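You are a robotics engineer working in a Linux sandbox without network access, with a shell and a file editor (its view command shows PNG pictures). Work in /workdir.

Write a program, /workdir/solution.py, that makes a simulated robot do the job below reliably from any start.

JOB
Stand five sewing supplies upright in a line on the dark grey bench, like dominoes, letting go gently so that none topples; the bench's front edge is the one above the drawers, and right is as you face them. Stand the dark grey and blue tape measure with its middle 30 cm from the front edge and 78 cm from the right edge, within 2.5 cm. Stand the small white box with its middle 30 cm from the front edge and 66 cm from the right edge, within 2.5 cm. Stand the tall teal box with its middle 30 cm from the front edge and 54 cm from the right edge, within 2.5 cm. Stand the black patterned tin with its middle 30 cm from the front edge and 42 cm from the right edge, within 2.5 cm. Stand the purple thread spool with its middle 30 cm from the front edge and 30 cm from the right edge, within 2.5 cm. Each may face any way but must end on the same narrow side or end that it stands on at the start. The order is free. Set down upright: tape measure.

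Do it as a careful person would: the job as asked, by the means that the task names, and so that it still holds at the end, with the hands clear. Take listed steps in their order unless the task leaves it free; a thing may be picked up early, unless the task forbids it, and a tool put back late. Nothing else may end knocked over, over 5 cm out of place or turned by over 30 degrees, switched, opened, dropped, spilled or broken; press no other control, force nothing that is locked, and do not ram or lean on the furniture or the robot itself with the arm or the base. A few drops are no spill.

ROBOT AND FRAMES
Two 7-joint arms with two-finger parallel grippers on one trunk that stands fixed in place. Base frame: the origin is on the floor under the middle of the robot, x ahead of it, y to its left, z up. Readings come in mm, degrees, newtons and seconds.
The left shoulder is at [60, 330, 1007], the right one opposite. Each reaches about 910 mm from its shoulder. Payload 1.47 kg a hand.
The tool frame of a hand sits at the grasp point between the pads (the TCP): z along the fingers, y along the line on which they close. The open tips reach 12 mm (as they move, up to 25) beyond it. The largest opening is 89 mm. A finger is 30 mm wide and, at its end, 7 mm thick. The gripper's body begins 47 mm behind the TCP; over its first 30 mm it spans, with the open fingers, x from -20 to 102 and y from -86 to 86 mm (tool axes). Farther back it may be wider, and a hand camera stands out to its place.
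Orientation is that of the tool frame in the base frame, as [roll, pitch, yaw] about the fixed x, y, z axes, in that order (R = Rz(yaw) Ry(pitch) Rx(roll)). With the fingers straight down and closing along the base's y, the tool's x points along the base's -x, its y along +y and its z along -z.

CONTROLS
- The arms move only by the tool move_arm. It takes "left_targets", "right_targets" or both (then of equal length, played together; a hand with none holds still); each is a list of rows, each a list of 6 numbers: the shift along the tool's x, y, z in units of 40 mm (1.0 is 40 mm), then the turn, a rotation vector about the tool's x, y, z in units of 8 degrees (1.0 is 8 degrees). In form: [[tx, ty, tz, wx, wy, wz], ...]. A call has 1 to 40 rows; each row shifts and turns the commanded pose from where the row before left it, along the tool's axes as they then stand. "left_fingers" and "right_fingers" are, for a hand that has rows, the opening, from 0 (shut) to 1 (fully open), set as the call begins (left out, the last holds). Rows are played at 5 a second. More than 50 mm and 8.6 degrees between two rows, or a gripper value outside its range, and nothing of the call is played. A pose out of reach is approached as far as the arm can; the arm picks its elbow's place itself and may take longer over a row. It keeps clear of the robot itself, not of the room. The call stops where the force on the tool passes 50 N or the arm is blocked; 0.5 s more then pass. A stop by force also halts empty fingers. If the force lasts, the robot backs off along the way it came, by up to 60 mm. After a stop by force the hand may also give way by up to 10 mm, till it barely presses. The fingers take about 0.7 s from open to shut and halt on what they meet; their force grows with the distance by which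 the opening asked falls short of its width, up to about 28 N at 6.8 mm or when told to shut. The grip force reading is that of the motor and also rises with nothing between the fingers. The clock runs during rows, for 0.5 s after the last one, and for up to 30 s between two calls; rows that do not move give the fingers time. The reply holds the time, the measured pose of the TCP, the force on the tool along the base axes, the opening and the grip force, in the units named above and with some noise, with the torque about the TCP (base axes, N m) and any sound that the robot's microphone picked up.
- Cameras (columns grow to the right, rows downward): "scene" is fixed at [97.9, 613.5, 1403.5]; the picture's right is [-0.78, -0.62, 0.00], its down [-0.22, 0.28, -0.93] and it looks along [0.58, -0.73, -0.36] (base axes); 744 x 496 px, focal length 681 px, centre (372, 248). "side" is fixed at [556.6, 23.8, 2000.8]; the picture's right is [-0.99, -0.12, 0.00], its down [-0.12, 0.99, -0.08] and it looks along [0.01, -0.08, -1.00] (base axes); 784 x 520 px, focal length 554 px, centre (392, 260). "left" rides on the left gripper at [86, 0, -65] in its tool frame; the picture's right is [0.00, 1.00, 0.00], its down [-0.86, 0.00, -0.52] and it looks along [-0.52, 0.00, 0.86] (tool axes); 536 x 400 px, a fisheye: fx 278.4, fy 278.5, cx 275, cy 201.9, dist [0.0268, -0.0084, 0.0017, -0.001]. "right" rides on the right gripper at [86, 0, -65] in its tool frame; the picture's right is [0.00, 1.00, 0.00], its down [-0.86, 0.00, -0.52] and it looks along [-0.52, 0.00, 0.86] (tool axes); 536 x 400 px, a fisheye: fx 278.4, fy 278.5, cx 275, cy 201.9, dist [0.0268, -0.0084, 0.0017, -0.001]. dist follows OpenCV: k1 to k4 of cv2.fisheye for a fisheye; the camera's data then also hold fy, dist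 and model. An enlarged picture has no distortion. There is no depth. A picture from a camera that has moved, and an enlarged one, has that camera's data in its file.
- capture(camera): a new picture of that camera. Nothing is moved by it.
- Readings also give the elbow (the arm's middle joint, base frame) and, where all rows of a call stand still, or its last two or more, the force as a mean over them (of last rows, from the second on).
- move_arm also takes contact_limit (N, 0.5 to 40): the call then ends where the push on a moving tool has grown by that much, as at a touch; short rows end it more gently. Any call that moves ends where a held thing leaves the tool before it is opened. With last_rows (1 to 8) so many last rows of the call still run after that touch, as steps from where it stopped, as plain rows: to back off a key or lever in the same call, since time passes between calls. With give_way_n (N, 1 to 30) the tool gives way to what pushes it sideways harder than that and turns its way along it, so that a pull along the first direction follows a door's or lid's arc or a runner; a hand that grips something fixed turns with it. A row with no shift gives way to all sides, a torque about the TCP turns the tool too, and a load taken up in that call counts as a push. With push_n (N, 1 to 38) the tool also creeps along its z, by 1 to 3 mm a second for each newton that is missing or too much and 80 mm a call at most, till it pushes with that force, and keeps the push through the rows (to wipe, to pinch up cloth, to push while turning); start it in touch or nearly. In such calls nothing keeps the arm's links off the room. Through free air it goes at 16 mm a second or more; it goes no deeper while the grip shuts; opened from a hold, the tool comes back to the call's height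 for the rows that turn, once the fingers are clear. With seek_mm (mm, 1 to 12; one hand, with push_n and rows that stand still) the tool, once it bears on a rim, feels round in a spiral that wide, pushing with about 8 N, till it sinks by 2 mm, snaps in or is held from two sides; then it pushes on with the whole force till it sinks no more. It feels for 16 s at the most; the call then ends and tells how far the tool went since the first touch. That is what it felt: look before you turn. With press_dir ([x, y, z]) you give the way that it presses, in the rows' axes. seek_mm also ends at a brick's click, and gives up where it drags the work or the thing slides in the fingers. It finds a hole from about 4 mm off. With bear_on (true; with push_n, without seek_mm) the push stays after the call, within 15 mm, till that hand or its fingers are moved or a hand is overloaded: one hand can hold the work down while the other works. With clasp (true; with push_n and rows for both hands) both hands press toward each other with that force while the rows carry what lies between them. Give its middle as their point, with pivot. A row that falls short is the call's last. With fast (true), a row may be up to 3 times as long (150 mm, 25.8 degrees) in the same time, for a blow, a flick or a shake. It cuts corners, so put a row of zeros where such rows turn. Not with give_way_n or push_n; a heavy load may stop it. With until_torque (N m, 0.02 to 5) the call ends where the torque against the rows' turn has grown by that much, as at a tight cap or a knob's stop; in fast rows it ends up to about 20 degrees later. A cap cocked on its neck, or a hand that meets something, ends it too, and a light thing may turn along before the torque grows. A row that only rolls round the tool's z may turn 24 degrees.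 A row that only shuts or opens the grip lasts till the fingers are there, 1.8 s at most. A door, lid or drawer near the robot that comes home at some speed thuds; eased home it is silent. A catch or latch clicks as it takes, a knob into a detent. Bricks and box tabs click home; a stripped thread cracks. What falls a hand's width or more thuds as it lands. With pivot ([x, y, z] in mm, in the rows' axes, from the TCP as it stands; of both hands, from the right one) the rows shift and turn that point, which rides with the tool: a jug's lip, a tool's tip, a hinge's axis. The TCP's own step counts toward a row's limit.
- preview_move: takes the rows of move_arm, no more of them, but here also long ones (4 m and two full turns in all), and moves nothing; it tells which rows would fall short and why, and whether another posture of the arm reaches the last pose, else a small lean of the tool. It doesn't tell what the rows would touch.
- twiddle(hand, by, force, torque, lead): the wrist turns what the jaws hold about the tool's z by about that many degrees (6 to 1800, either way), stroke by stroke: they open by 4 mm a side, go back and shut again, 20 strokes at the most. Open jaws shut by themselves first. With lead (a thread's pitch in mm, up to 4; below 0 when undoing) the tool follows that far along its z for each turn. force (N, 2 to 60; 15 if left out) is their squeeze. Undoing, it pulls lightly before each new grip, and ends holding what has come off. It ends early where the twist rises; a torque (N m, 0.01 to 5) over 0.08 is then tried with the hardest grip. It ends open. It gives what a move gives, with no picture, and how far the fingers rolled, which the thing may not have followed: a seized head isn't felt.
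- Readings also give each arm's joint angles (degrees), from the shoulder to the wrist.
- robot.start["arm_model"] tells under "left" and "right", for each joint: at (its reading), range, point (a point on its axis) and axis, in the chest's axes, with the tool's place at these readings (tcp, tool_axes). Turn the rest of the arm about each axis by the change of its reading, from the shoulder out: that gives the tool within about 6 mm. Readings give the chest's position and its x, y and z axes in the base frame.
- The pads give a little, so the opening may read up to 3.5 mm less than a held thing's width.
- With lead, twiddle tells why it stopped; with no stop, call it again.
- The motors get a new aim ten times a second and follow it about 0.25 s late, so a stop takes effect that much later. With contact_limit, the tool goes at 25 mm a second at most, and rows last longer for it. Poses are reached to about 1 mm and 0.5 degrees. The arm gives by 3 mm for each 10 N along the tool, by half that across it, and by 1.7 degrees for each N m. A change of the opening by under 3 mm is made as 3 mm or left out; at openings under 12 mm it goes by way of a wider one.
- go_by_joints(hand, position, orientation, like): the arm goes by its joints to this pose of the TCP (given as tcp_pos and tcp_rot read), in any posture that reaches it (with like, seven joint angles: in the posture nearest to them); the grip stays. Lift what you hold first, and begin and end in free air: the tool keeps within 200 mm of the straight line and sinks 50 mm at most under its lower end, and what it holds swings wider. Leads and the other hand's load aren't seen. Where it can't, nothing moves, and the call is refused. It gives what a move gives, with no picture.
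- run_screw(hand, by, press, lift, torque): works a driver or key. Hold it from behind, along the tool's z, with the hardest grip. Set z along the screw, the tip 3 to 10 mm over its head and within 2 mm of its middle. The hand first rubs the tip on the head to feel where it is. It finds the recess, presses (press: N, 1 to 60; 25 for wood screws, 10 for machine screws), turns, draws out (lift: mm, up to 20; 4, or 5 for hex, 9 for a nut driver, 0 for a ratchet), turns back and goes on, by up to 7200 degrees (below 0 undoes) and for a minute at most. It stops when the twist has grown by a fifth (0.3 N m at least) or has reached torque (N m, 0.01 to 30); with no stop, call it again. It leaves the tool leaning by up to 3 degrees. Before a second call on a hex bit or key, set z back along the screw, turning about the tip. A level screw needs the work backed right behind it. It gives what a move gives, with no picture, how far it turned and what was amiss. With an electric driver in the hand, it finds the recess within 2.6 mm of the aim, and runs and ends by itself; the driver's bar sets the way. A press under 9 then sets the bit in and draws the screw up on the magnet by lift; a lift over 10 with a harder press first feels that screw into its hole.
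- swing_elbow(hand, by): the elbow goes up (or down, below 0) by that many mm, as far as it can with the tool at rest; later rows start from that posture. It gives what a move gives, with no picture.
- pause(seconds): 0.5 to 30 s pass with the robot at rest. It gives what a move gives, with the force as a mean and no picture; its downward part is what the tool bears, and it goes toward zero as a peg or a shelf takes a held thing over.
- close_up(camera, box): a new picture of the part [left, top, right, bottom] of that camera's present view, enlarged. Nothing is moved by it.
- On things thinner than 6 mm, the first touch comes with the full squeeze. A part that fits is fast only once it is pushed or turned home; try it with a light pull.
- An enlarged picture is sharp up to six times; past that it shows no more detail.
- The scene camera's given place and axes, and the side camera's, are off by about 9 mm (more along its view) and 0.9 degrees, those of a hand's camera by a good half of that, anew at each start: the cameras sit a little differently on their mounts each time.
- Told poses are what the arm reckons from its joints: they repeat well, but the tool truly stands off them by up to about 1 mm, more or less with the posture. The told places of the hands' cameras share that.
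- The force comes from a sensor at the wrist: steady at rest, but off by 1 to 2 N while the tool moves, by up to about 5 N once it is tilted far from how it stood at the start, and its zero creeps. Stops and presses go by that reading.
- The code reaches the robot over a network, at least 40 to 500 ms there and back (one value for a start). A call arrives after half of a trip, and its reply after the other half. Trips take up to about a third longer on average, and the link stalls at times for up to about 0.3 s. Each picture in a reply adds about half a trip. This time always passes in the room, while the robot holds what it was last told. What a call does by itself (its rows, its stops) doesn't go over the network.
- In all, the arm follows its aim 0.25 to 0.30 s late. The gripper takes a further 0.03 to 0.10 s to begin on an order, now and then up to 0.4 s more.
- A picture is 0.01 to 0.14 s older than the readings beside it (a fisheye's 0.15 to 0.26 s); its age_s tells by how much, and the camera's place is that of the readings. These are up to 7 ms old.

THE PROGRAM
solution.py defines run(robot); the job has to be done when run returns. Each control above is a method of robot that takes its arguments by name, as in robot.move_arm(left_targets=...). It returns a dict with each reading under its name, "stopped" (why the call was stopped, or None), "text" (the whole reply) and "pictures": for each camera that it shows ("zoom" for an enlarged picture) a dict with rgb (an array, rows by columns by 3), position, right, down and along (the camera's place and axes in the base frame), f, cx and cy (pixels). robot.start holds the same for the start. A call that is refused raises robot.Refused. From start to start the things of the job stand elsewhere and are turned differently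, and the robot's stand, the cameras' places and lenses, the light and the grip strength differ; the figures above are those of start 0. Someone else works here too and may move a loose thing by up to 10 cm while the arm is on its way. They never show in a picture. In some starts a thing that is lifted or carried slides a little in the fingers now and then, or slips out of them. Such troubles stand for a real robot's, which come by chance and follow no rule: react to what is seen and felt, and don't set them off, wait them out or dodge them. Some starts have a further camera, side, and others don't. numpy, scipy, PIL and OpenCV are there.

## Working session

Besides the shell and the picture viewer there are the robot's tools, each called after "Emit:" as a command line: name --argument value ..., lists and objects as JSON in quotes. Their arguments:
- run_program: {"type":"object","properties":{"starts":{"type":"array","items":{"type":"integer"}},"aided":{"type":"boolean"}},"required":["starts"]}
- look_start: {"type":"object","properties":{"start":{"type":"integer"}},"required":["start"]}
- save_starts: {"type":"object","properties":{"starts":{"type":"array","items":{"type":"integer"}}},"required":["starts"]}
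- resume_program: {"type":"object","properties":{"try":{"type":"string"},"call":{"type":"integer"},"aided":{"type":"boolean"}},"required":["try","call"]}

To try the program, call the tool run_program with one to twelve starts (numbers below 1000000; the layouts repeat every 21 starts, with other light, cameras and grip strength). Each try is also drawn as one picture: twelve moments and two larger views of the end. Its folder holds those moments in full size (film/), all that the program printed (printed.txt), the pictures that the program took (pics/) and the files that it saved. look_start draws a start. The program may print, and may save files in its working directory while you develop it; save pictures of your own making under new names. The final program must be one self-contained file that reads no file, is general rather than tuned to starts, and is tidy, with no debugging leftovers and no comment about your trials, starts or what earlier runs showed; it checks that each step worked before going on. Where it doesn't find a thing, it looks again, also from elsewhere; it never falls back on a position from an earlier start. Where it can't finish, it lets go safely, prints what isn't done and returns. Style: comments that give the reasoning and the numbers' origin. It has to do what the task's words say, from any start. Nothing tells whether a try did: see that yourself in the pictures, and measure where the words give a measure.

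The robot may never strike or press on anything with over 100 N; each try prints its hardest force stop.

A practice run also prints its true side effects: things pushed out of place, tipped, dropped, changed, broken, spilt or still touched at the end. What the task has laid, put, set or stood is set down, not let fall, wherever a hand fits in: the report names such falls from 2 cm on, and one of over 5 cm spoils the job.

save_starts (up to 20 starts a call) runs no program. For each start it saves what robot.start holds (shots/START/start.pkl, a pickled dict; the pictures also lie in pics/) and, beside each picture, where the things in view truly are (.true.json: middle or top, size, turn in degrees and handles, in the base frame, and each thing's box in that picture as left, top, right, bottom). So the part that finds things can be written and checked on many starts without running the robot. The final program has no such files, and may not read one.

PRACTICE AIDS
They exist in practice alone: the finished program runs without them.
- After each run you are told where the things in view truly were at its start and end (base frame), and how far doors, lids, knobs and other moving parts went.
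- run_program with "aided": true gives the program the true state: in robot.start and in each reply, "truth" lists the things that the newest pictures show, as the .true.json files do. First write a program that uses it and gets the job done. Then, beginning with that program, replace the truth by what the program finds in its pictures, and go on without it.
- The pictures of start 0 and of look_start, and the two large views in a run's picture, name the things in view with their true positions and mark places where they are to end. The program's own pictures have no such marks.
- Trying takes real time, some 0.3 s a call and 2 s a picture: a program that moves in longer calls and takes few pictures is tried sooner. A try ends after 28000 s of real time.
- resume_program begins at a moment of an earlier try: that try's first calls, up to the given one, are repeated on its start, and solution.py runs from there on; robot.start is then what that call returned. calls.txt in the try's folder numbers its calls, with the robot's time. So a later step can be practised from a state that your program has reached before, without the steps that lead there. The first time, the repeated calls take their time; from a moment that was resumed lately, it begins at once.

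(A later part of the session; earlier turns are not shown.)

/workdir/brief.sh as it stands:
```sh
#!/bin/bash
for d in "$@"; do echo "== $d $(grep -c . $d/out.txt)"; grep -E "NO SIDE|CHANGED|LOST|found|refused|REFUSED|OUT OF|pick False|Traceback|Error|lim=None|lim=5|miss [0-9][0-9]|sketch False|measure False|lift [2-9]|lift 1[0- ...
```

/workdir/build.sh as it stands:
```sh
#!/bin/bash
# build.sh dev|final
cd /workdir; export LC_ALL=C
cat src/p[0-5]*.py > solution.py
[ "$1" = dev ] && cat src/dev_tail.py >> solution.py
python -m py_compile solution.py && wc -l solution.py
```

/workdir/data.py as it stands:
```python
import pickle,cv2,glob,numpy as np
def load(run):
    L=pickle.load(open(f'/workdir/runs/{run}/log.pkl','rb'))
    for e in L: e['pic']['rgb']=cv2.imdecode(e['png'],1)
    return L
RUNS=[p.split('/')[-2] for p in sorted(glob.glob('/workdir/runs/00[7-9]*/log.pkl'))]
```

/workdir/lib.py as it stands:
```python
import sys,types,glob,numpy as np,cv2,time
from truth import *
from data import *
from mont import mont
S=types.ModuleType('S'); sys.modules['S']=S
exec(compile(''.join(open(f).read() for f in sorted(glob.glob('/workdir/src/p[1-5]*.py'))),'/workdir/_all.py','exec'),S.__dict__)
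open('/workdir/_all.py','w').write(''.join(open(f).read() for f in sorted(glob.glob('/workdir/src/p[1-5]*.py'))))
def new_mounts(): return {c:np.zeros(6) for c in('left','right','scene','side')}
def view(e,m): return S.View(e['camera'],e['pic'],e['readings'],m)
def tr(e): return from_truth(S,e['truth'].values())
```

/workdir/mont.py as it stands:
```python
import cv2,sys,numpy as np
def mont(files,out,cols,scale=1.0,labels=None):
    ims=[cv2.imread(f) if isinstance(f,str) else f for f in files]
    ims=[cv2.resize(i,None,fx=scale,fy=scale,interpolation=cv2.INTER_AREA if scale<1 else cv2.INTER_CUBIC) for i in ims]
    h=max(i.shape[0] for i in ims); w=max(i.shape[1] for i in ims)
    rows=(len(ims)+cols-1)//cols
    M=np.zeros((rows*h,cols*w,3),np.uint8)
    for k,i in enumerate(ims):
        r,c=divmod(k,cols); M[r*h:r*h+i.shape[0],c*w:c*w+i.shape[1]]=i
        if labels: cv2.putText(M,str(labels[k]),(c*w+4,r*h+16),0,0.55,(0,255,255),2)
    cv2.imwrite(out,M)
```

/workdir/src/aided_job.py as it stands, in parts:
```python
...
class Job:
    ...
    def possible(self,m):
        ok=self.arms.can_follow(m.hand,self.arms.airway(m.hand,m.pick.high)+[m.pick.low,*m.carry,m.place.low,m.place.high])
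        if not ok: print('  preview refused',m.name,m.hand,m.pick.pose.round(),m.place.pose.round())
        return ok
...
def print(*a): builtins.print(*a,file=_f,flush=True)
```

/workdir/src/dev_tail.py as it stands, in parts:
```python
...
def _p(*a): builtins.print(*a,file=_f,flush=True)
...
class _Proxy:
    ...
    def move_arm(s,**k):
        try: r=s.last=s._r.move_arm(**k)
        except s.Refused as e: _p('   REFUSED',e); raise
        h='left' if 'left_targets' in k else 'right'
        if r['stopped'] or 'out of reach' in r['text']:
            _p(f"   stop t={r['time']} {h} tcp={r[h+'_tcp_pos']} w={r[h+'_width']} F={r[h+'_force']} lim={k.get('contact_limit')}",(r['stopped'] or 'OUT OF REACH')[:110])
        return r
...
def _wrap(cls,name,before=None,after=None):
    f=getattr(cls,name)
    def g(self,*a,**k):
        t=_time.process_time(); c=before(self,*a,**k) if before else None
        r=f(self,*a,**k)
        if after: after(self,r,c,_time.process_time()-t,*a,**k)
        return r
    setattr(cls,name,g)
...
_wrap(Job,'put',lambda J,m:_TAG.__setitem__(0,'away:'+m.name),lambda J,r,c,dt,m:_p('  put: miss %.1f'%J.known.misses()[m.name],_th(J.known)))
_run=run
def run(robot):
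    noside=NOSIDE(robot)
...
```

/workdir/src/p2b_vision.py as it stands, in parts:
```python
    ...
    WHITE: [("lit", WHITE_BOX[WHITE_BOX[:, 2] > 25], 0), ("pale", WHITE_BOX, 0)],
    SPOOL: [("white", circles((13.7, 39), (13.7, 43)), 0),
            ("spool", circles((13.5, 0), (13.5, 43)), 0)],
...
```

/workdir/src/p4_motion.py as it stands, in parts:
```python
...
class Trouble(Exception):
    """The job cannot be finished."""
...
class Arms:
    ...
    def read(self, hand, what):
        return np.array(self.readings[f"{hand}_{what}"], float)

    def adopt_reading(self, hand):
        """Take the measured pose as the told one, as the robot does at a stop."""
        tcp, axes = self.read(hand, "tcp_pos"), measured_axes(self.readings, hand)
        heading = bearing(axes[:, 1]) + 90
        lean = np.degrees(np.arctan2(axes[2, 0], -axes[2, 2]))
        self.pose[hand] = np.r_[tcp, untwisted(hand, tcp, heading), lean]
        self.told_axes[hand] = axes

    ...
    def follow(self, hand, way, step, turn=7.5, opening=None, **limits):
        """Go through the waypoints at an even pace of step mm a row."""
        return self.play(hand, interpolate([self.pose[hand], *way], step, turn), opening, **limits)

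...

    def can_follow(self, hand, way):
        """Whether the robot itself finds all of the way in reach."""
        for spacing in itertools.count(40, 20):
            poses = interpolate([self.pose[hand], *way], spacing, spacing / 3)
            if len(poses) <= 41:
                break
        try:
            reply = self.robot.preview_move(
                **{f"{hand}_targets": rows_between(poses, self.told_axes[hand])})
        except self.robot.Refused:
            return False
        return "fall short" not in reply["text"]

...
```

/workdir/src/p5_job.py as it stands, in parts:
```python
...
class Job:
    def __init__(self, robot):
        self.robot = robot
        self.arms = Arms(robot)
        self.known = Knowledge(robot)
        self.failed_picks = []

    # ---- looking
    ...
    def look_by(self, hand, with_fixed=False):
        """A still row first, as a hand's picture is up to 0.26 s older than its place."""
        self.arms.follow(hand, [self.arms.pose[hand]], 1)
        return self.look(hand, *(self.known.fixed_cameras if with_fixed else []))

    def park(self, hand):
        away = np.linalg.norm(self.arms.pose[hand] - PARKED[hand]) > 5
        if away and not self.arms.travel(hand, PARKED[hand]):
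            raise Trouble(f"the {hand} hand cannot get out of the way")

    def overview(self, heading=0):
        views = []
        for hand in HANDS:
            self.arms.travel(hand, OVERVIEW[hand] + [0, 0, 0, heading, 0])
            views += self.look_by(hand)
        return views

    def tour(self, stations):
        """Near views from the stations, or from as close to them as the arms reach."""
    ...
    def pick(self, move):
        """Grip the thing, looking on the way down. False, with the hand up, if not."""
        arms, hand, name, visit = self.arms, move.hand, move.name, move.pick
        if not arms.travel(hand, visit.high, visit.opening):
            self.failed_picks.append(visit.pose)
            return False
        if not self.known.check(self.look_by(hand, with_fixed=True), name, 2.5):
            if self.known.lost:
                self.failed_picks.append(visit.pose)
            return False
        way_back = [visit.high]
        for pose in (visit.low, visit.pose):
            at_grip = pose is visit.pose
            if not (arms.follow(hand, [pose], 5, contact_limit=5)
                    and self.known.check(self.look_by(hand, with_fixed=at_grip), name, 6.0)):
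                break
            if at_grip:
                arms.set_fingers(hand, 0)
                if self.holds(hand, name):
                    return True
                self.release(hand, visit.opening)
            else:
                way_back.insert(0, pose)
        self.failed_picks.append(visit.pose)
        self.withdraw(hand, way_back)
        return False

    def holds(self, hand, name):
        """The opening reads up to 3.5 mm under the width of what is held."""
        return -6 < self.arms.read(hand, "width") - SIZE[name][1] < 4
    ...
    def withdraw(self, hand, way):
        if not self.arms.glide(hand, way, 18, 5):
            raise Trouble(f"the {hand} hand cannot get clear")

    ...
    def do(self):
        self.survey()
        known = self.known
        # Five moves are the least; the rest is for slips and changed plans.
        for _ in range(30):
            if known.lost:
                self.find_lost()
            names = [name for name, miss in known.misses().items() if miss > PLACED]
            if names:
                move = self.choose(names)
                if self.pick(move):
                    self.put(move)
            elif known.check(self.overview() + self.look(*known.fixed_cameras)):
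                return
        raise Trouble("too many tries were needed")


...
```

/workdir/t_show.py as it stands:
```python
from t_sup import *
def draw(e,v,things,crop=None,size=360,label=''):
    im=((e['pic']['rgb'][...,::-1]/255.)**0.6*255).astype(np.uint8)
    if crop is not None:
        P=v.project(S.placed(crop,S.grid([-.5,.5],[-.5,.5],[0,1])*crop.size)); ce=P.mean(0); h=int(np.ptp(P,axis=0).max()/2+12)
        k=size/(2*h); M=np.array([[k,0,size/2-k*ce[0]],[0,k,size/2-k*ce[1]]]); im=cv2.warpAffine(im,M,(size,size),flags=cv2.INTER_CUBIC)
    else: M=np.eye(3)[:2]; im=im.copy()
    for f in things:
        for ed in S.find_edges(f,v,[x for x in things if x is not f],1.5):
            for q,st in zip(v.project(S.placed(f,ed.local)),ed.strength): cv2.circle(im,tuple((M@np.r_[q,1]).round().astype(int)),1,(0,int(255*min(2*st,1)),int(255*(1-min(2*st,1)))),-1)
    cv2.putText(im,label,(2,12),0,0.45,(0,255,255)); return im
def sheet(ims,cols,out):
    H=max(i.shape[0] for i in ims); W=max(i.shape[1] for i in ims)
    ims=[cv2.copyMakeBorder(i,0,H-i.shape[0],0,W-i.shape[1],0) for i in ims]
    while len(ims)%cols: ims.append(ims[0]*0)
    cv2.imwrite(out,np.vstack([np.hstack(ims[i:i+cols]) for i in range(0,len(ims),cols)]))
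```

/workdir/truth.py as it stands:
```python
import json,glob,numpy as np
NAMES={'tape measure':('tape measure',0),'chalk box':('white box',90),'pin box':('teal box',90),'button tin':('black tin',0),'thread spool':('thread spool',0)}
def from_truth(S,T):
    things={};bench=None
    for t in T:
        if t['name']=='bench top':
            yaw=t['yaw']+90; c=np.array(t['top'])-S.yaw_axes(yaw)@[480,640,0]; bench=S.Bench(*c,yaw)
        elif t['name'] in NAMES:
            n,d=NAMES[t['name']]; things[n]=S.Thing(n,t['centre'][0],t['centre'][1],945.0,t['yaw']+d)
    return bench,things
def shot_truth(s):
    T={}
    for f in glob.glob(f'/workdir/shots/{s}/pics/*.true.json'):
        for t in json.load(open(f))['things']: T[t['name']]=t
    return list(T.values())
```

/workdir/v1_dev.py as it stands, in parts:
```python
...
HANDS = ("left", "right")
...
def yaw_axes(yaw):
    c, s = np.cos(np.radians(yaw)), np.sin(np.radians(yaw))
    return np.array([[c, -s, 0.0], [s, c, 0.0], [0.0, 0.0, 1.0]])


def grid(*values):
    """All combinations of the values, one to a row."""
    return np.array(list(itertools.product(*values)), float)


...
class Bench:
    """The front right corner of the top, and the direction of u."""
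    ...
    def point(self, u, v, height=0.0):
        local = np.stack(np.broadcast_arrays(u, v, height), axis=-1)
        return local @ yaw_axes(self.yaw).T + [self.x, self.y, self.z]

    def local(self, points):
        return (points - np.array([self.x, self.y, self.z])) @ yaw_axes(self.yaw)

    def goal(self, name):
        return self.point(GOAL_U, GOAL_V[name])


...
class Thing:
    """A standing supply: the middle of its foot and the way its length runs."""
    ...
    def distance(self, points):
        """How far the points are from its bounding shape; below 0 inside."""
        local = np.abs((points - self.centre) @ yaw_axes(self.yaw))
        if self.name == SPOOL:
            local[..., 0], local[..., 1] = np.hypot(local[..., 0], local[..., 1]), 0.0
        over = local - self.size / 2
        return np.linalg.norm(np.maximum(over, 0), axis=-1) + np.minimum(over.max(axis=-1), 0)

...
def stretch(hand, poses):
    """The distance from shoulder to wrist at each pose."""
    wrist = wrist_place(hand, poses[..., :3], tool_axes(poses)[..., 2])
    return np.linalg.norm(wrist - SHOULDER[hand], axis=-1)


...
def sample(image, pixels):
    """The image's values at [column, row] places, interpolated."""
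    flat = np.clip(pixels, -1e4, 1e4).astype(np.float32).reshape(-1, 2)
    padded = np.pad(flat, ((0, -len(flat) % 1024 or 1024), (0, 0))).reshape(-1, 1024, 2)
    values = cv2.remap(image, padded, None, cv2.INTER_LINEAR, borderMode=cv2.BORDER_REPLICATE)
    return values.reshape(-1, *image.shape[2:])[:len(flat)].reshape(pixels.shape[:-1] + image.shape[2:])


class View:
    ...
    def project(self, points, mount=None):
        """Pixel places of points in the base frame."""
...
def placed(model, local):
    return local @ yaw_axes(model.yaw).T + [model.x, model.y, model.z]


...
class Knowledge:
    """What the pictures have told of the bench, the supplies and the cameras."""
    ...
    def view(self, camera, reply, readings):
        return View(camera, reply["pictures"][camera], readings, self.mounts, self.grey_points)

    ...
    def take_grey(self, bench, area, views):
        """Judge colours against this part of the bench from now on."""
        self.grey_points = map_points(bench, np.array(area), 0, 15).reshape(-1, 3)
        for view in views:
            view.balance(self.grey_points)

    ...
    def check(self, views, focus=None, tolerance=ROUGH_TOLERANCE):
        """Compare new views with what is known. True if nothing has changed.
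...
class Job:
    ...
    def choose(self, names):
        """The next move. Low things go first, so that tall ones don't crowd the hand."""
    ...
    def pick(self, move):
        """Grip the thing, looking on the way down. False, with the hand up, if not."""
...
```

View /workdir/runs/010_start113/film.png

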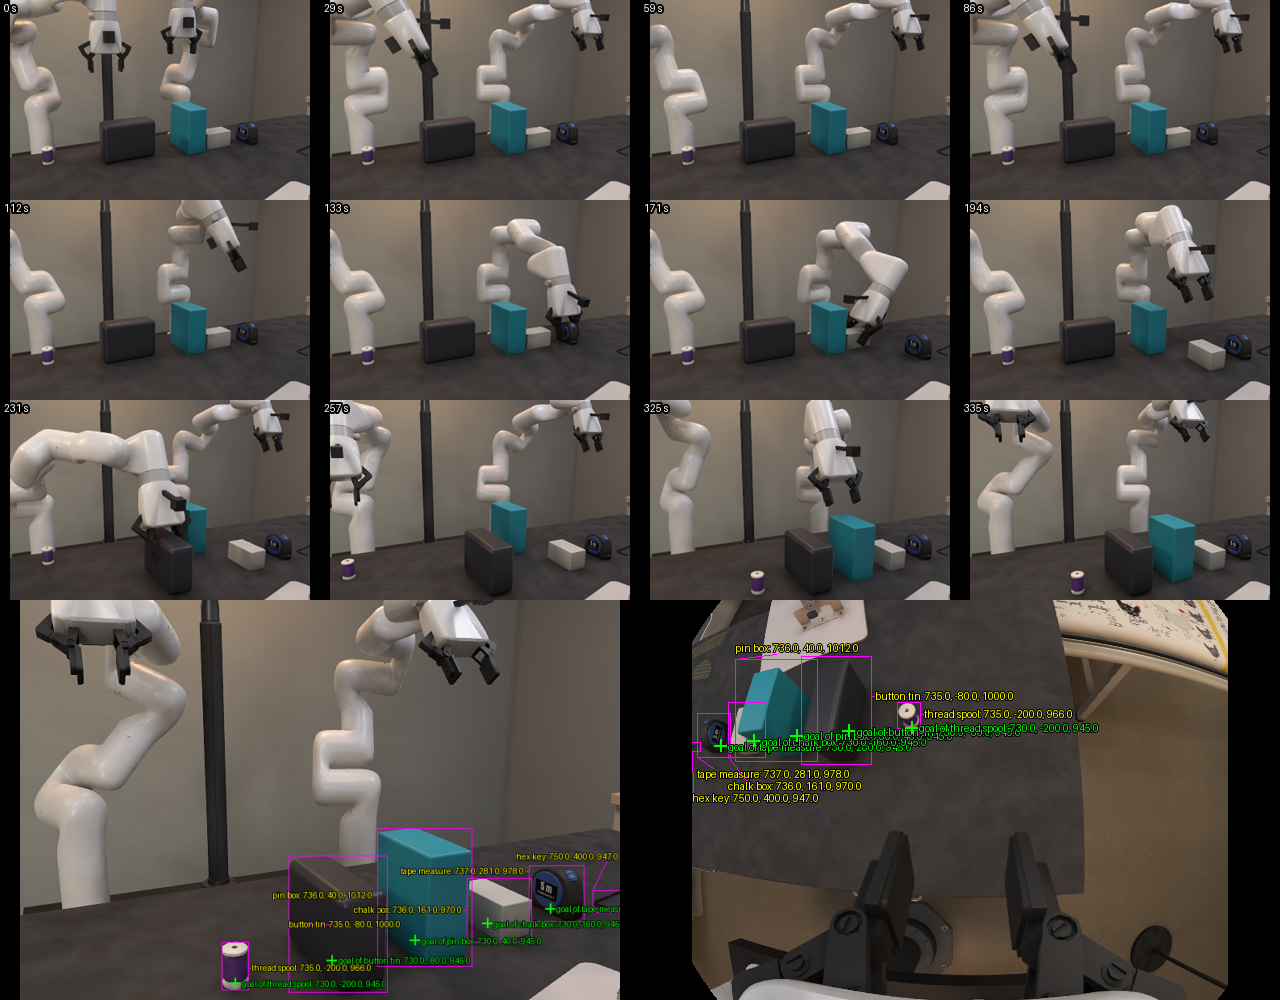

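```bash
cd /workdir
tail -14 runs/010_start112/out.txt | cut -c1-220; grep -n "" runs/010_start112/calls.txt | sed -n '148,160p' | cut -c1-300; cat t_plan.py
```

```text
   stop t=217.9 right tcp=[723.4, -8.6, 1069.8] w=59.9 F=[0.2, 0.1, -1.4] lim=None OUT OF REACH
   stop t=221.9 right tcp=[724.1, -9.0, 1055.8] w=59.9 F=[0.0, 0.0, 0.4] lim=3 stopped in row 18 (right hand): the force on the tool changed by as much as was asked; the commanded pose now 
  check#61 teal box tol=0.0 ok=False tea by 0.5mm 0deg  [tea0.98/1.7 whi1.00/3.8 thr0.99/2.6 tap0.94/4.7 bla0.63/1.8] 0.3s
  put: miss 13.3 tea(724,-9,180) whi(738,111,179) thr(736,-248,-1) tap(738,231,-0) bla(740,-129,-0)
  refused plan teal box right [ 724.   -9. 1057.   -0.   30.] [ 737.   -9. 1057.   -0.   30.]
teal box left t=232.2 pick [ 724.   -9. 1057.   -0.   30.] place [ 737.   -9. 1057.   -0.   30.] cost 28 vias 0 lift 14 0.1s
  check#64 teal box tol=2.5 ok=True   [tea0.98/1.7 whi0.99/4.0 thr0.99/2.7 tap0.94/4.7 bla0.70/1.9] 0.3s
  check#67 teal box tol=6.0 ok=True   [tea0.45/1.0 whi0.98/2.0 thr0.98/1.6 tap0.89/1.9 bla0.51/0.9] 0.2s
  check#68 teal box tol=6.0 ok=True   [tea0.80/1.2 whi1.00/3.8 thr1.00/1.1 tap0.98/4.4 bla0.65/1.5] 0.1s
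  pick True width 59.9
   stop t=255.3 left tcp=[735.3, -10.4, 1059.4] w=59.9 F=[-0.1, -0.5, 1.2] lim=3 stopped in row 18 (left hand): the force on the tool changed by as much as was asked; the commanded pose now l
  check#71 teal box tol=0.0 ok=False tea by 3.1mm -0deg  [tea0.99/1.8 whi0.99/3.9 thr0.99/2.7 tap0.95/4.8 bla0.70/1.9] 0.3s
  put: miss 3.1 tea(738,-11,180) whi(738,111,179) thr(736,-248,-1) tap(738,231,-0) bla(740,-129,-0)
  check#74 None tol=None ok=True   [tea0.99/2.3 whi1.00/4.6 thr0.99/2.7 tap0.95/5.2 bla0.82/2.0] 0.1s
148:148 212.2 s move_arm
149:149 213.7 s move_arm
150:150 217.9 s move_arm
151:151 221.9 s move_arm
152:152 223.3 s move_arm
153:153 225.5 s move_arm
154:154 226.3 s move_arm
155:155 226.4 s capture
156:156 226.5 s capture
157:157 226.6 s capture
158:158 227.2 s preview_move
159:159 232.2 s move_arm
160:160 232.2 s preview_move
import sys,types,time,numpy as np
from truth import *
S=types.ModuleType('S'); sys.modules['S']=S
exec(open('src/p1_geometry.py').read()+open('src/p3_planning.py').read(),S.__dict__)
for n in S.SIZE: print(n,[(l,[tuple(round(float(v)) for v in g) for g in S.grips(n,l)][0]) for l in (0,20,30,40,45,50,55)])
for s in range(21):
    bench,things=from_truth(S,shot_truth(s)); todo=list(things); out=[]; t=time.time()
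    while todo:
        m=S.plan_move([(n,bench.goal(n),0.15*S.SIZE[n][2]) for n in todo],bench,things,lambda m:True)
        if not m: out.append('STUCK '+str(todo)); break
        out.append(f"{m.name.split()[0][:4]}/{m.hand[0]} l{m.pick.pose[4]:.0f} a{m.pick.pose[3]:.0f}>{m.place.pose[3]:.0f} c{m.cost:.0f} v{len(m.carry)-4} h{m.carry[1][2]-m.carry[0][2]:.0f}")
        things[m.name]=S.Thing(m.name,*bench.goal(m.name),m.place.pose[3]); todo.remove(m.name)
    print(s,' | '.join(out),round(time.time()-t,1))
```

```bash
cd /workdir; cat > t_look.py <<'E'
"t_look.py run idx[,idx] [crop name]: draw the recorded check views"
from t_show import *
def restore(st):
    class R: start={'pictures':{c:0 for c in st['fixed']}}
    K=S.Knowledge(R); K.mounts={c:m.copy() for c,m in st['mounts'].items()}; K.bench=S.Bench(*st['bench']); K.take_grey(K.bench,[[20,100],[420,900]],[])
    K.things={n:S.Thing(n,*t) for n,t in st['things'].items()}; K.lost=set(st['lost']); return K
def views_at(L,i):
    st=L[i]['check']; K=restore(st)
    return K,[K.view(e['camera'],{'pictures':{e['camera']:e['pic']}},e['readings']) for e in L[i:i+st['n']]],st
if __name__=='__main__':
    L=load(sys.argv[1]); ims=[]
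    for i in map(int,sys.argv[2].split(',')):
        K,V,st=views_at(L,i); crop=K.things[getattr(S,sys.argv[3])] if len(sys.argv)>3 else None
        for e,v in zip(L[i:],V): ims.append(draw(e,v,list(K.things.values()),crop,label=f"{i} {e['camera']}"))
    sheet(ims,4 if len(sys.argv)>3 else 2,'viz/a.png')
E
python t_look.py 010_start113 13,36 SPOOL
python - <<'E'
from t_look import *
L=load('010_start113'); K,V,st=views_at(L,13); v=V[1]; t=K.things[S.SPOOL]
for h in (43,41,30,20,2): 
    p=v.project(t.foot+[8 if h<43 else 0,-8 if h<43 else 7,h]); r,g,b=S.sample(v.tone,p[None])[0]; print(h,'light %.2f greenish %.2f bluish %.2f'%((r+g+b)/3,g-r,b-g))
print(np.median(v.rgb.reshape(-1,3),0))
E
```

```text
43 light 1.26 greenish -0.02 bluish -0.06
41 light 1.25 greenish 0.01 bluish -0.04
30 light 0.07 greenish -0.39 bluish 0.70
20 light 0.08 greenish -0.39 bluish 0.69
2 light 0.89 greenish 0.00 bluish -0.04
[84.12815 79.24376 74.86792]
```

View /workdir/viz/a.png

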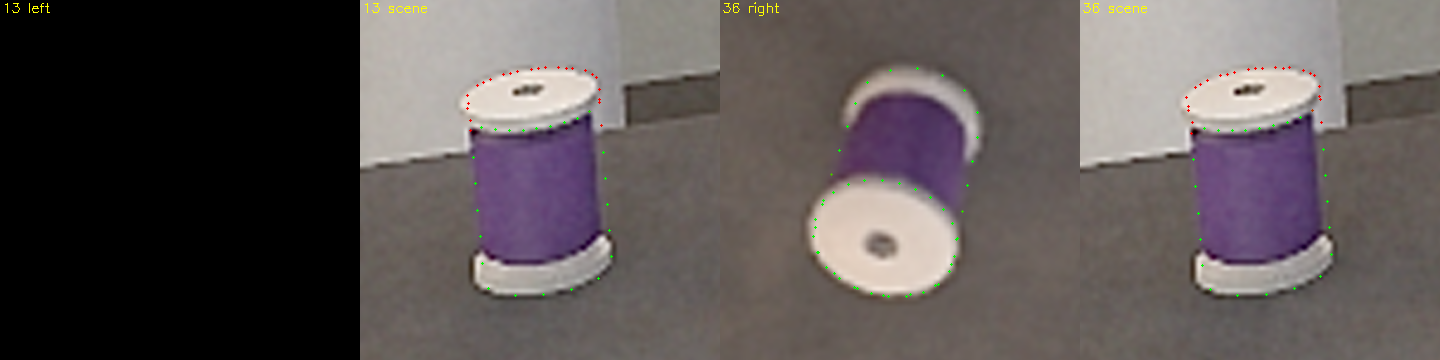

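```bash
cd /workdir; sed -i 's/SPOOL: \[("white", circles((13.7, 39)/SPOOL: [("lit", circles((13.7, 39)/' src/p2b_vision.py; python - <<'E'
from lib import *
import pickle
L=load('010_start112')
for i in (47,50,51,54,57,58,61):
    e=L[i]; r=e['readings']; print(i,e['tag'],e['camera'],r['right_tcp_pos'],r['right_joint angles'],r['right_elbow'])
st=pickle.load(open('shots/7/start.pkl','rb')); print([ (j['range']) for j in st['arm_model']['right']['joints']] if 'joints' in st['arm_model']['right'] else st['arm_model']['right'])
print(S.stretch('right',np.array([[723,-8.6,1070,0,30.],[737,-8.6,1071,0,30.]])))
E
grep -n "teal box right" runs/010_start112/out.txt
```

```text
47 pick:black tin right [569.6, -200.5, 1094.4] [115.3, -36.0, -87.3, 92.7, -13.8, 77.8, -63.2] [180.2, -461.0, 1246.0]
50 pick:black tin side [569.9, -169.4, 1027.6] [117.8, -36.7, -91.4, 102.5, -15.2, 66.4, -62.2] [189.0, -461.0, 1241.0]
51 away:black tin right [689.7, -127.4, 1128.7] [160.7, -29.5, -121.2, 72.3, -40.2, 71.2, 37.7] [233.0, -342.9, 1249.2]
54 pick:teal box right [502.2, -9.0, 1128.5] [151.6, 11.6, -114.6, 105.1, -9.7, 56.4, 43.0] [49.9, -270.1, 1298.0]
57 pick:teal box right [508.1, -8.8, 1118.5] [150.0, 10.1, -112.6, 105.7, -11.5, 55.0, 44.3] [57.1, -272.0, 1299.0]
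58 pick:teal box right [544.4, -9.6, 1055.8] [151.0, -8.5, -107.9, 107.4, -36.3, 51.8, 60.2] [136.1, -315.0, 1294.0]
61 away:teal box right [687.1, -8.2, 1129.1] [174.5, -55.8, -87.5, 58.7, -86.6, 92.1, 54.4] [304.8, -301.0, 1173.0]
{'at': [72.37, -22.13, -29.09, 86.86, -11.4, 112.32, -139.27], 'range': [[-175.0, 175.0], [-116.0, 118.0], [-175.0, 175.0], [-3.0, 181.0], [-175.0, 175.0], [-95.0, 178.0], [-175.0, 175.0]], 'point': [[60.0, -330.0, 0.0], [60.0, -330.0, 0.0], [26.6, -435.2, 271.4], [63.8, -402.4, 288.7], [292.1, -226.1, 488.9], [292.1, -226.1, 488.9], [349.7, -176.5, 391.9]], 'axis': [[0.0, 0.0, 1.0], [-0.953, 0.3029, 0.0], [-0.1141, -0.359, 0.9264], [-0.6963, 0.694, 0.1831], [0.7013, 0.6035, 0.3794], [-0.6524, 0.7579, 0.0003], [-0.0004, 0.0, -1.0]], 'slides': [False, False, False, False, False, False, False], 'tcp': [349.6, -176.5, 242.1], 'tool_axes': [[-1.0, 0.0002, 0.0004], [0.0002, 1.0, 0.0], [-0.0004, 0.0, -1.0]]}
[610.40227438 621.89138813]
36:teal box right t=199.2 pick [ 544.  -10. 1057.   -0.   30.] place [ 737.   -9. 1057.   -0.   30.] cost 27 vias 0 lift 14 0.1s
45:  refused plan teal box right [ 724.   -9. 1057.   -0.   30.] [ 737.   -9. 1057.   -0.   30.]
```

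```bash
cd /workdir; cat > t_joints.py <<'E'
from lib import *
import pickle
for r in sys.argv[1:]:
    L=pickle.load(open(f'{r}/log.pkl','rb')); print(r[-3:])
    for h in S.HANDS:
        o=[];last=None
        for e in L:
            if e['camera']==h and (e['tag']!=last or e['tag']=='survey'):
                j=e['readings'][h+'_joint angles']; last=e['tag']
                o.append(f"{e['tag'][0]}{e['tag'].split(':')[-1][:2] if ':' in e['tag'] else ''}:{j[0]:.0f}/{j[1]:.0f}/{j[2]:.0f}/e{e['readings'][h+'_elbow'][2]-945:.0f}")
        print('  ',h[0],' '.join(o))
E
python t_joints.py runs/010_start1{05,06,08,11,12,13,14,16}
```

```text
105
   l s:-48/-23/5/e352 f:-2/-29/5/e343 s:19/22/19/e314 s:-19/20/19/e319 s:5/17/28/e328 pta:-2/-7/13/e359 ata:1/20/12/e320 pwh:-11/29/29/e295 awh:24/27/-4/e299 e:6/-29/0/e343
   r s:47/-20/-4/e355 f:3/-29/2/e343 s:-0/6/5/e348 s:-3/19/3/e323 s:26/22/-2/e313 pth:13/22/-28/e317 ath:31/20/-30/e322 pbl:12/19/-15/e322 abl:39/32/-34/e286 pte:72/-2/-34/e356 ate:49/32/-29/e285 e:51/-35/-27/e329
106
   l s:-53/-22/5/e353 f:-4/-29/6/e343 s:17/24/14/e309 s:-22/19/14/e322 s:5/21/19/e318 pta:-4/-4/9/e358 ata:-1/22/8/e315 pwh:-4/30/-8/e291 awh:39/38/-41/e270 pte:36/-4/-1/e358 ate:27/21/1/e317 e:19/-29/-9/e343
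   r s:60/-15/-22/e358 f:14/-29/-6/e343 s:15/20/-8/e319 s:2/21/3/e316 s:30/21/-4/e316 pth:19/22/-32/e317 ath:35/27/-33/e303 pbl:142/-47/-107/e251 abl:164/-61/-83/e208 e:104/-59/-34/e251
108
   l s:68/-20/-27/e353 f:19/-29/-8/e343 s:31/14/-2/e333 s:1/11/-17/e340 s:7/1/13/e354 pta:12/-18/-4/e357 ata:12/7/-7/e346 pwh:-1/19/-1/e321 awh:44/6/-27/e349 pte:40/3/-4/e351 ate:33/29/-8/e292 e:15/-29/-6/e343
   r s:66/-17/-25/e356 f:18/-30/-8/e342 s:11/-2/-0/e356 s:20/8/-17/e345 s:44/24/-20/e309 pth:36/30/-41/e297 pbl:31/8/-26/e346 abl:53/29/-43/e298 pth:128/-53/-94/e236 ath:151/22/-139/e349 e:142/35/-154/e330
111
   l s:-36/-11/-8/e360 f:10/-29/-3/e343 s:24/22/4/e316 s:-14/18/-1/e324 s:3/10/18/e341 pta:7/-8/-1/e359 ata:6/18/-1/e324 pwh:-12/28/14/e296 awh:32/15/-18/e331 s:32/24/-7/e309 s:-8/21/-8/e316 s:14/11/6/e339 pte:19/2/15/e353 ate:20/32/12/e281 e:7/-29/-1/e344
   r s:57/-18/-18/e356 f:11/-29/-3/e343 s:9/8/3/e344 s:3/20/4/e320 s:33/23/-3/e312 pth:25/6/-29/e349 s:14/8/-4/e345 s:7/19/-4/e321 s:39/24/-14/e309 pth:32/-10/-38/e358 ath:40/24/-38/e313 pbl:22/19/-26/e323 abl:50/36/-45/e277 e:50/-34/-26/e330
112
   l s:-36/-11/-3/e360 f:8/-29/-1/e343 s:25/21/14/e317 s:-8/6/2/e347 s:-7/6/37/e349 pwh:12/13/-14/e336 awh:49/18/-32/e328 pta:53/-19/-32/e353 ata:45/11/-38/e342 pte:45/30/-19/e289 ate:44/30/-18/e289 e:42/-33/-22/e334
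   r s:70/-27/-27/e344 f:20/-30/-9/e342 s:10/-5/-6/e358 s:25/6/-29/e348 s:47/19/-28/e325 pth:43/-33/-54/e324 ath:132/-16/-114/e338 pbl:116/-35/-87/e303 abl:161/-30/-121/e304 pte:152/12/-115/e353 ate:174/-56/-88/e228 e:104/-59/-34/e248
113
   l s:72/-23/-29/e349 f:21/-30/-10/e342 s:32/14/-3/e335 s:4/10/-20/e342 s:8/0/12/e355 pta:14/-18/-6/e357 s:24/14/7/e334 s:-5/10/-9/e342 s:-5/1/26/e354 pta:6/-11/1/e360 ata:5/14/0/e333 pwh:-12/13/3/e335 awh:42/11/-27/e341 pte:34/-7/0/e359 ate:32/26/-5/e304 e:24/-30/-12/e342
   r s:57/-17/-18/e357 f:11/-29/-4/e343 s:3/-2/8/e357 s:15/7/-11/e347 s:37/22/-8/e313 s:16/-2/-5/e357 s:26/8/-24/e346 s:49/24/-27/e311 pbl:122/-31/-91/e312 abl:170/-34/-123/e290 pth:144/43/-151/e307 ath:147/-15/-124/e338 e:116/44/-144/e302
114
   l s:35/4/11/e351 f:-7/-30/8/e343 s:32/28/39/e302 s:-13/29/59/e306 s:23/26/43/e307 e:-7/-29/8/e343
   r s:65/-40/-21/e319 f:21/-30/-10/e342 s:-22/-36/-10/e329 s:35/-52/-44/e274 s:15/-14/-20/e358 pbl:31/-53/-48/e266 abl:13/-18/-29/e355 pte:20/-21/-7/e354 ate:11/-2/-20/e356 pwh:21/-7/-29/e358 awh:44/21/-49/e323 pta:55/24/-46/e313 ata:36/31/-39/e292 pth:35/-41/-33/e311 ath:49/-60/-48/e240 e:76/-44/-35/e302
116
   l s:-46/-9/2/e360 f:1/-29/3/e344 s:20/24/12/e310 s:-20/22/12/e313 s:-0/12/24/e339 pta:-2/-8/8/e359 ata:-0/18/7/e324 pwh:-18/24/20/e309 awh:26/15/-11/e331 pte:15/-4/20/e358 ate:18/33/15/e281 e:4/-29/1/e344
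   r s:59/-14/-20/e358 f:13/-29/-5/e343 s:10/8/-0/e345 s:4/18/-0/e323 s:33/23/-6/e312 pth:17/-32/-29/e334 ath:36/22/-31/e315 pth:37/20/-31/e322 ath:34/22/-29/e315 pbl:14/19/-14/e324 abl:46/34/-37/e283 e:42/-32/-22/e335
```

```bash
cd /workdir; python - <<'E'
import pickle,glob,numpy as np
for r in sorted(glob.glob('runs/010_*')):
    L=pickle.load(open(r+'/log.pkl','rb')); o=r[-3:]
    for h,s in(('left',1),('right',-1)):
        f=[e for e in L if e['camera']==h and e['tag']=='first'][0]['readings']; e=[e for e in L if e['camera']==h and e['tag']=='end'][-1]['readings']
        o+=f"  {np.round(np.array(f[h+'_tcp_pos'])-[500,300*s,1290],1)} -> {np.round(np.array(e[h+'_tcp_pos'])-[500,300*s,1290],1)} {np.round(np.array(e[h+'_tcp_rot'])%360-np.array(f[h+'_tcp_rot'])%360,1)}"
    print(o)
E
cat > t_mc.py <<'E'
"planner Monte-Carlo: t_mc.py which(spool|any) seed trials"
from lib import *
import collections
which,seed,N=sys.argv[1],int(sys.argv[2]),int(sys.argv[3]); C=collections.Counter()
def displaced(t,things,bench,rng,gap=8):
    for _ in range(200):
        d=rng.uniform(50,100); an=rng.uniform(0,6.28); w=S.replace(t,x=t.x+d*np.cos(an),y=t.y+d*np.sin(an),yaw=t.yaw+rng.uniform(-15,15))
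        P=S.placed(w,S.grid(np.linspace(-.5,.5,9),[-.5,0,.5],[.2])*w.size); loc=bench.local(P)
        if all(o.distance(P).min()>gap for o in things.values() if o.name!=t.name) and loc[:,:2].min()>5 and (loc[:,0].max()<430 or loc[:,1].max()<350): return w
    return t
class J(S.Job):
    def __init__(s,bench,things):
        s.known=type('K',(),{})(); s.known.bench=bench; s.known.things=things; s.failed_picks=[]; s.set_aside=set()
    def prepare(s,m): return True
if __name__=='__main__':
  for trial in range(N):
    rng=np.random.default_rng([seed,trial]); s=trial%21
    bench,things=from_truth(S,shot_truth(s)); bench=S.Bench(*bench.point(6,0),bench.yaw); out=[]; t=time.time()
    victim=S.SPOOL if which=='spool' else rng.choice([n for n in things if n!=S.SPOOL]); moved=None; res='ok'; j=J(bench,things)
    for k in range(12):
        todo=[n for n in things if np.linalg.norm(things[n].foot-bench.goal(n))>10]
        if not todo: break
        try: m=j.choose(todo)
        except S.Trouble: out.append('STUCK '+str(todo)); res='stuck'; break
        if m.name==victim and not moved:
            moved=things[victim]=displaced(things[victim],things,bench,rng); out.append(f'MOVED {victim} {bench.local(moved.foot)[:2].round()}'); continue
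        h=m.carry[1][2]-m.carry[0][2]
        out.append(f"{m.name.split()[0][:4]}/{m.hand[0]} l{m.pick.pose[4]:.0f} a{m.pick.pose[3]:.0f}>{m.place.pose[3]:.0f} c{m.cost:.0f} v{len(m.carry)-4} h{h:.0f}")
        if h>20: res='high'
        elif m.cost>80 and res=='ok': res='tight'
        th=things[m.name]; turn=m.place.pose[3]-m.pick.pose[3]; foot=m.place.pose[:3]+S.yaw_axes(turn)@(th.foot-m.pick.pose[:3])
        things[m.name]=S.Thing(m.name,*foot,th.yaw+turn)
    else: res='loop'
    C[res]+=1
    if res!='ok': print(trial,s,res,' | '.join(out),round(time.time()-t,1),flush=True)
  print(C)
E
(timeout 560 python t_mc.py spool 0 126 > o1.txt &  timeout 560 python t_mc.py any 0 126 > o2.txt; wait); cut -c1-260 o1.txt; echo; cut -c1-260 o2.txt
```

```text
105  [-0.1  0.6  0.5] -> [-1.  -0.7  0.4] [0.  0.1 0.2]  [ 0.  -0.3 -0.6] -> [ 0.5 -1.5 -0.6] [-4.000e-01  1.000e-01 -3.595e+02]
106  [-0.3  0.4  0.1] -> [1.9 2.4 1.3] [-2.000e-01  1.000e-01  3.598e+02]  [-0.1  0.   0. ] -> [-0.6  0.6 -1.4] [-5.000e-01 -1.000e-01 -3.597e+02]
107  [0.  0.6 0.8] -> [ 0.7 -2.9  0.6] [0.1 0.2 0.1]  [ 0.5  0.3 -0.3] -> [-1.6  1.6  0.7] [-0.1  0.  -0.2]
108  [ 0.4 -0.6 -0.1] -> [ 0.6  0.6 -0.9] [-0.2  0.1  0. ]  [-0.3 -0.6 -0.3] -> [-0.5  0.4  0. ] [0.000e+00 1.000e-01 3.597e+02]
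109  [ 0.2  0.  -0.4] -> [-1.1 -0.1 -0.6] [-3.000e-01  0.000e+00 -3.598e+02]  [-0.2 -0.1  0. ] -> [-1.5  2.  -1.2] [ 0.2  0.  -0.3]
110  [-0.2 -0.2  0. ] -> [-0.7 -0.4 -0.1] [ 0.2  0.4 -0.2]  [0.1 0.  0.1] -> [-1.5  1.9  1.1] [2.000e-01 0.000e+00 3.595e+02]
111  [-0.6  0.7 -0.1] -> [-0.7 -2.3  0.9] [  0.5   0.  359.7]  [0.2 0.1 0.2] -> [ 0.1 -1.2 -0.2] [ 0.   0.3 -0.2]
112  [-0.1 -0.2  0.1] -> [-1.1  0.4 -1.1] [-0.4  0.2 -0.1]  [0.2 0.8 0.2] -> [ 0.2 -0.1  0.8] [ 0.2 -0.2 -0.1]
113  [ 0.2  0.3 -0.3] -> [ 0.5 -0.6  0.1] [6.000e-01 2.000e-01 3.593e+02]  [0.3 0.  0.1] -> [0.8 1.7 0.6] [-1.000e-01  1.000e-01  3.599e+02]
114  [ 0.2 -0.4 -0.2] -> [0.3 0.1 0.5] [0.  0.1 0. ]  [ 0.2 -0.2  0.2] -> [-0.2  0.4 -0.9] [ 0.  -0.1  0. ]
115  [ 0.1 -0.2 -0.7] -> [-0.8 -0.3  0. ] [ 1.000e-01 -1.000e-01  3.597e+02]  [0.4 0.2 0.3] -> [-1.3 -0.6 -1.1] [-1.000e-01 -5.000e-01  3.598e+02]
116  [-0.1  0.4  0.4] -> [ 0.8  1.4 -0.5] [ 3.000e-01 -1.000e-01  3.595e+02]  [-0.2 -0.4  0.5] -> [ 1.1 -1.6  0.8] [0.2 0.1 0. ]
Counter({'ok': 126})

6 6 stuck tape/l l25 a0>0 c13 v0 h14 | MOVED white box [224. 689.] | thre/r l25 a7>0 c23 v0 h14 | blac/r l30 a90>-0 c26 v0 h14 | teal/l l35 a0>-0 c37 v0 h14 | STUCK ['white box'] 2.2
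55 13 stuck thre/r l30 a7>0 c36 v2 h14 | MOVED white box [248. 700.] | tape/l l30 a0>10 c36 v1 h14 | teal/l l45 a-0>0 c43 v0 h14 | blac/r l45 a90>10 c53 v0 h14 | STUCK ['white box'] 2.3
97 13 stuck thre/r l30 a7>0 c36 v2 h14 | whit/l l25 a-90>-0 c37 v1 h14 | tape/l l30 a0>0 c15 v0 h14 | teal/l l45 a-0>0 c43 v0 h14 | MOVED black tin [194. 398.] | STUCK ['black tin'] 1.9
104 20 stuck tape/l l25 a0>0 c13 v0 h14 | MOVED white box [280. 650.] | thre/r l25 a0>0 c22 v0 h14 | blac/r l25 a90>0 c25 v1 h14 | teal/r l30 a0>0 c25 v0 h14 | STUCK ['white box'] 4.1
118 13 stuck thre/r l30 a7>0 c36 v2 h14 | MOVED white box [275. 678.] | tape/l l30 a0>0 c15 v0 h14 | teal/l l45 a-0>0 c43 v0 h14 | blac/r l45 a90>10 c53 v0 h14 | STUCK ['white box'] 2.3
Counter({'ok': 121, 'stuck': 5})
```

```bash
cd /workdir; python - <<'E'
p='/workdir/src/p4_motion.py'; s=open(p).read()
s=s.replace('''    def can_follow(self, hand, way):''','''    def settle(self, hand):
        """Stand still for a row, and go on from the measured pose.

        A hand's picture is up to 0.26 s older than the readings beside it,
        and each stop by force shifts the told pose by about a millimetre.
        """
        self.follow(hand, [self.pose[hand]], 1)
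        self.adopt_reading(hand)

    def take_posture(self, hand, angles):
        """Reach the present pose with the joints nearest to these angles, if possible."""
        try:
            self.readings = self.robot.go_by_joints(
                hand=hand, position=self.readings[f"{hand}_tcp_pos"],
                orientation=self.readings[f"{hand}_tcp_rot"], like=angles)
        except self.robot.Refused:
            return
        self.adopt_reading(hand)
        self.settle(hand)

    def can_follow(self, hand, way):''')
open(p,'w').write(s)
p='/workdir/src/p5_job.py'; s=open(p).read()
s=s.replace('''        """A still row first, as a hand's picture is up to 0.26 s older than its place."""
        self.arms.follow(hand, [self.arms.pose[hand]], 1)
''','''        self.arms.settle(hand)
''')
s=s.replace('''            raise Trouble(f"the {hand} hand cannot get out of the way")
''','''            raise Trouble(f"the {hand} hand cannot get out of the way")
        self.easy_postures.setdefault(hand, self.arms.readings[f"{hand}_joint angles"])

    def unwind(self):
        """Work near a shoulder winds its first joint toward its stop at 175 degrees."""
        for hand in HANDS:
            if abs(self.arms.read(hand, "joint angles")[0]) > 110:
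                self.park(hand)
                self.arms.take_posture(hand, self.easy_postures[hand])
''')
s=s.replace('''        self.failed_picks = []
''','''        self.easy_postures = {}
        self.failed_picks = []
''')
s=s.replace('''            if names:
                move = self.choose(names)
''','''            if names:
                self.unwind()
                move = self.choose(names)
''')
s=s.replace('''        self.withdraw(hand, way_back)
        return False
''','''        self.withdraw(hand, way_back)
        if self.known.lost:
            self.known.check(self.look_by(hand, with_fixed=True))
        return False
''')
open(p,'w').write(s)
p='/workdir/src/dev_tail.py'; s=open(p).read()
s=s.replace("(r['stopped'] or 'OUT OF REACH')[:110])","(r['stopped'] or 'OUT OF REACH '+' '.join(l for l in r['text'].split('\\n') if 'reach' in l))[:(40 if k.get('contact_limit')==3 else 300)])")
s=s.replace("_run=run\n","""_wrap(Arms,'take_posture',lambda A,h,a:(A.readings[h+'_joint angles'],A.readings['time']),lambda A,r,c,dt,h,a:_p('  UNWIND',h,c,'->',A.readings[h+'_joint angles'],A.readings['time'],A.pose[h].round(1)))
_run=run
""")
open(p,'w').write(s)
E
sed -i 's/NO SIDE|/NO SIDE|UNWIND|/' brief.sh; ./build.sh dev
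```

```text
1522 solution.py
```

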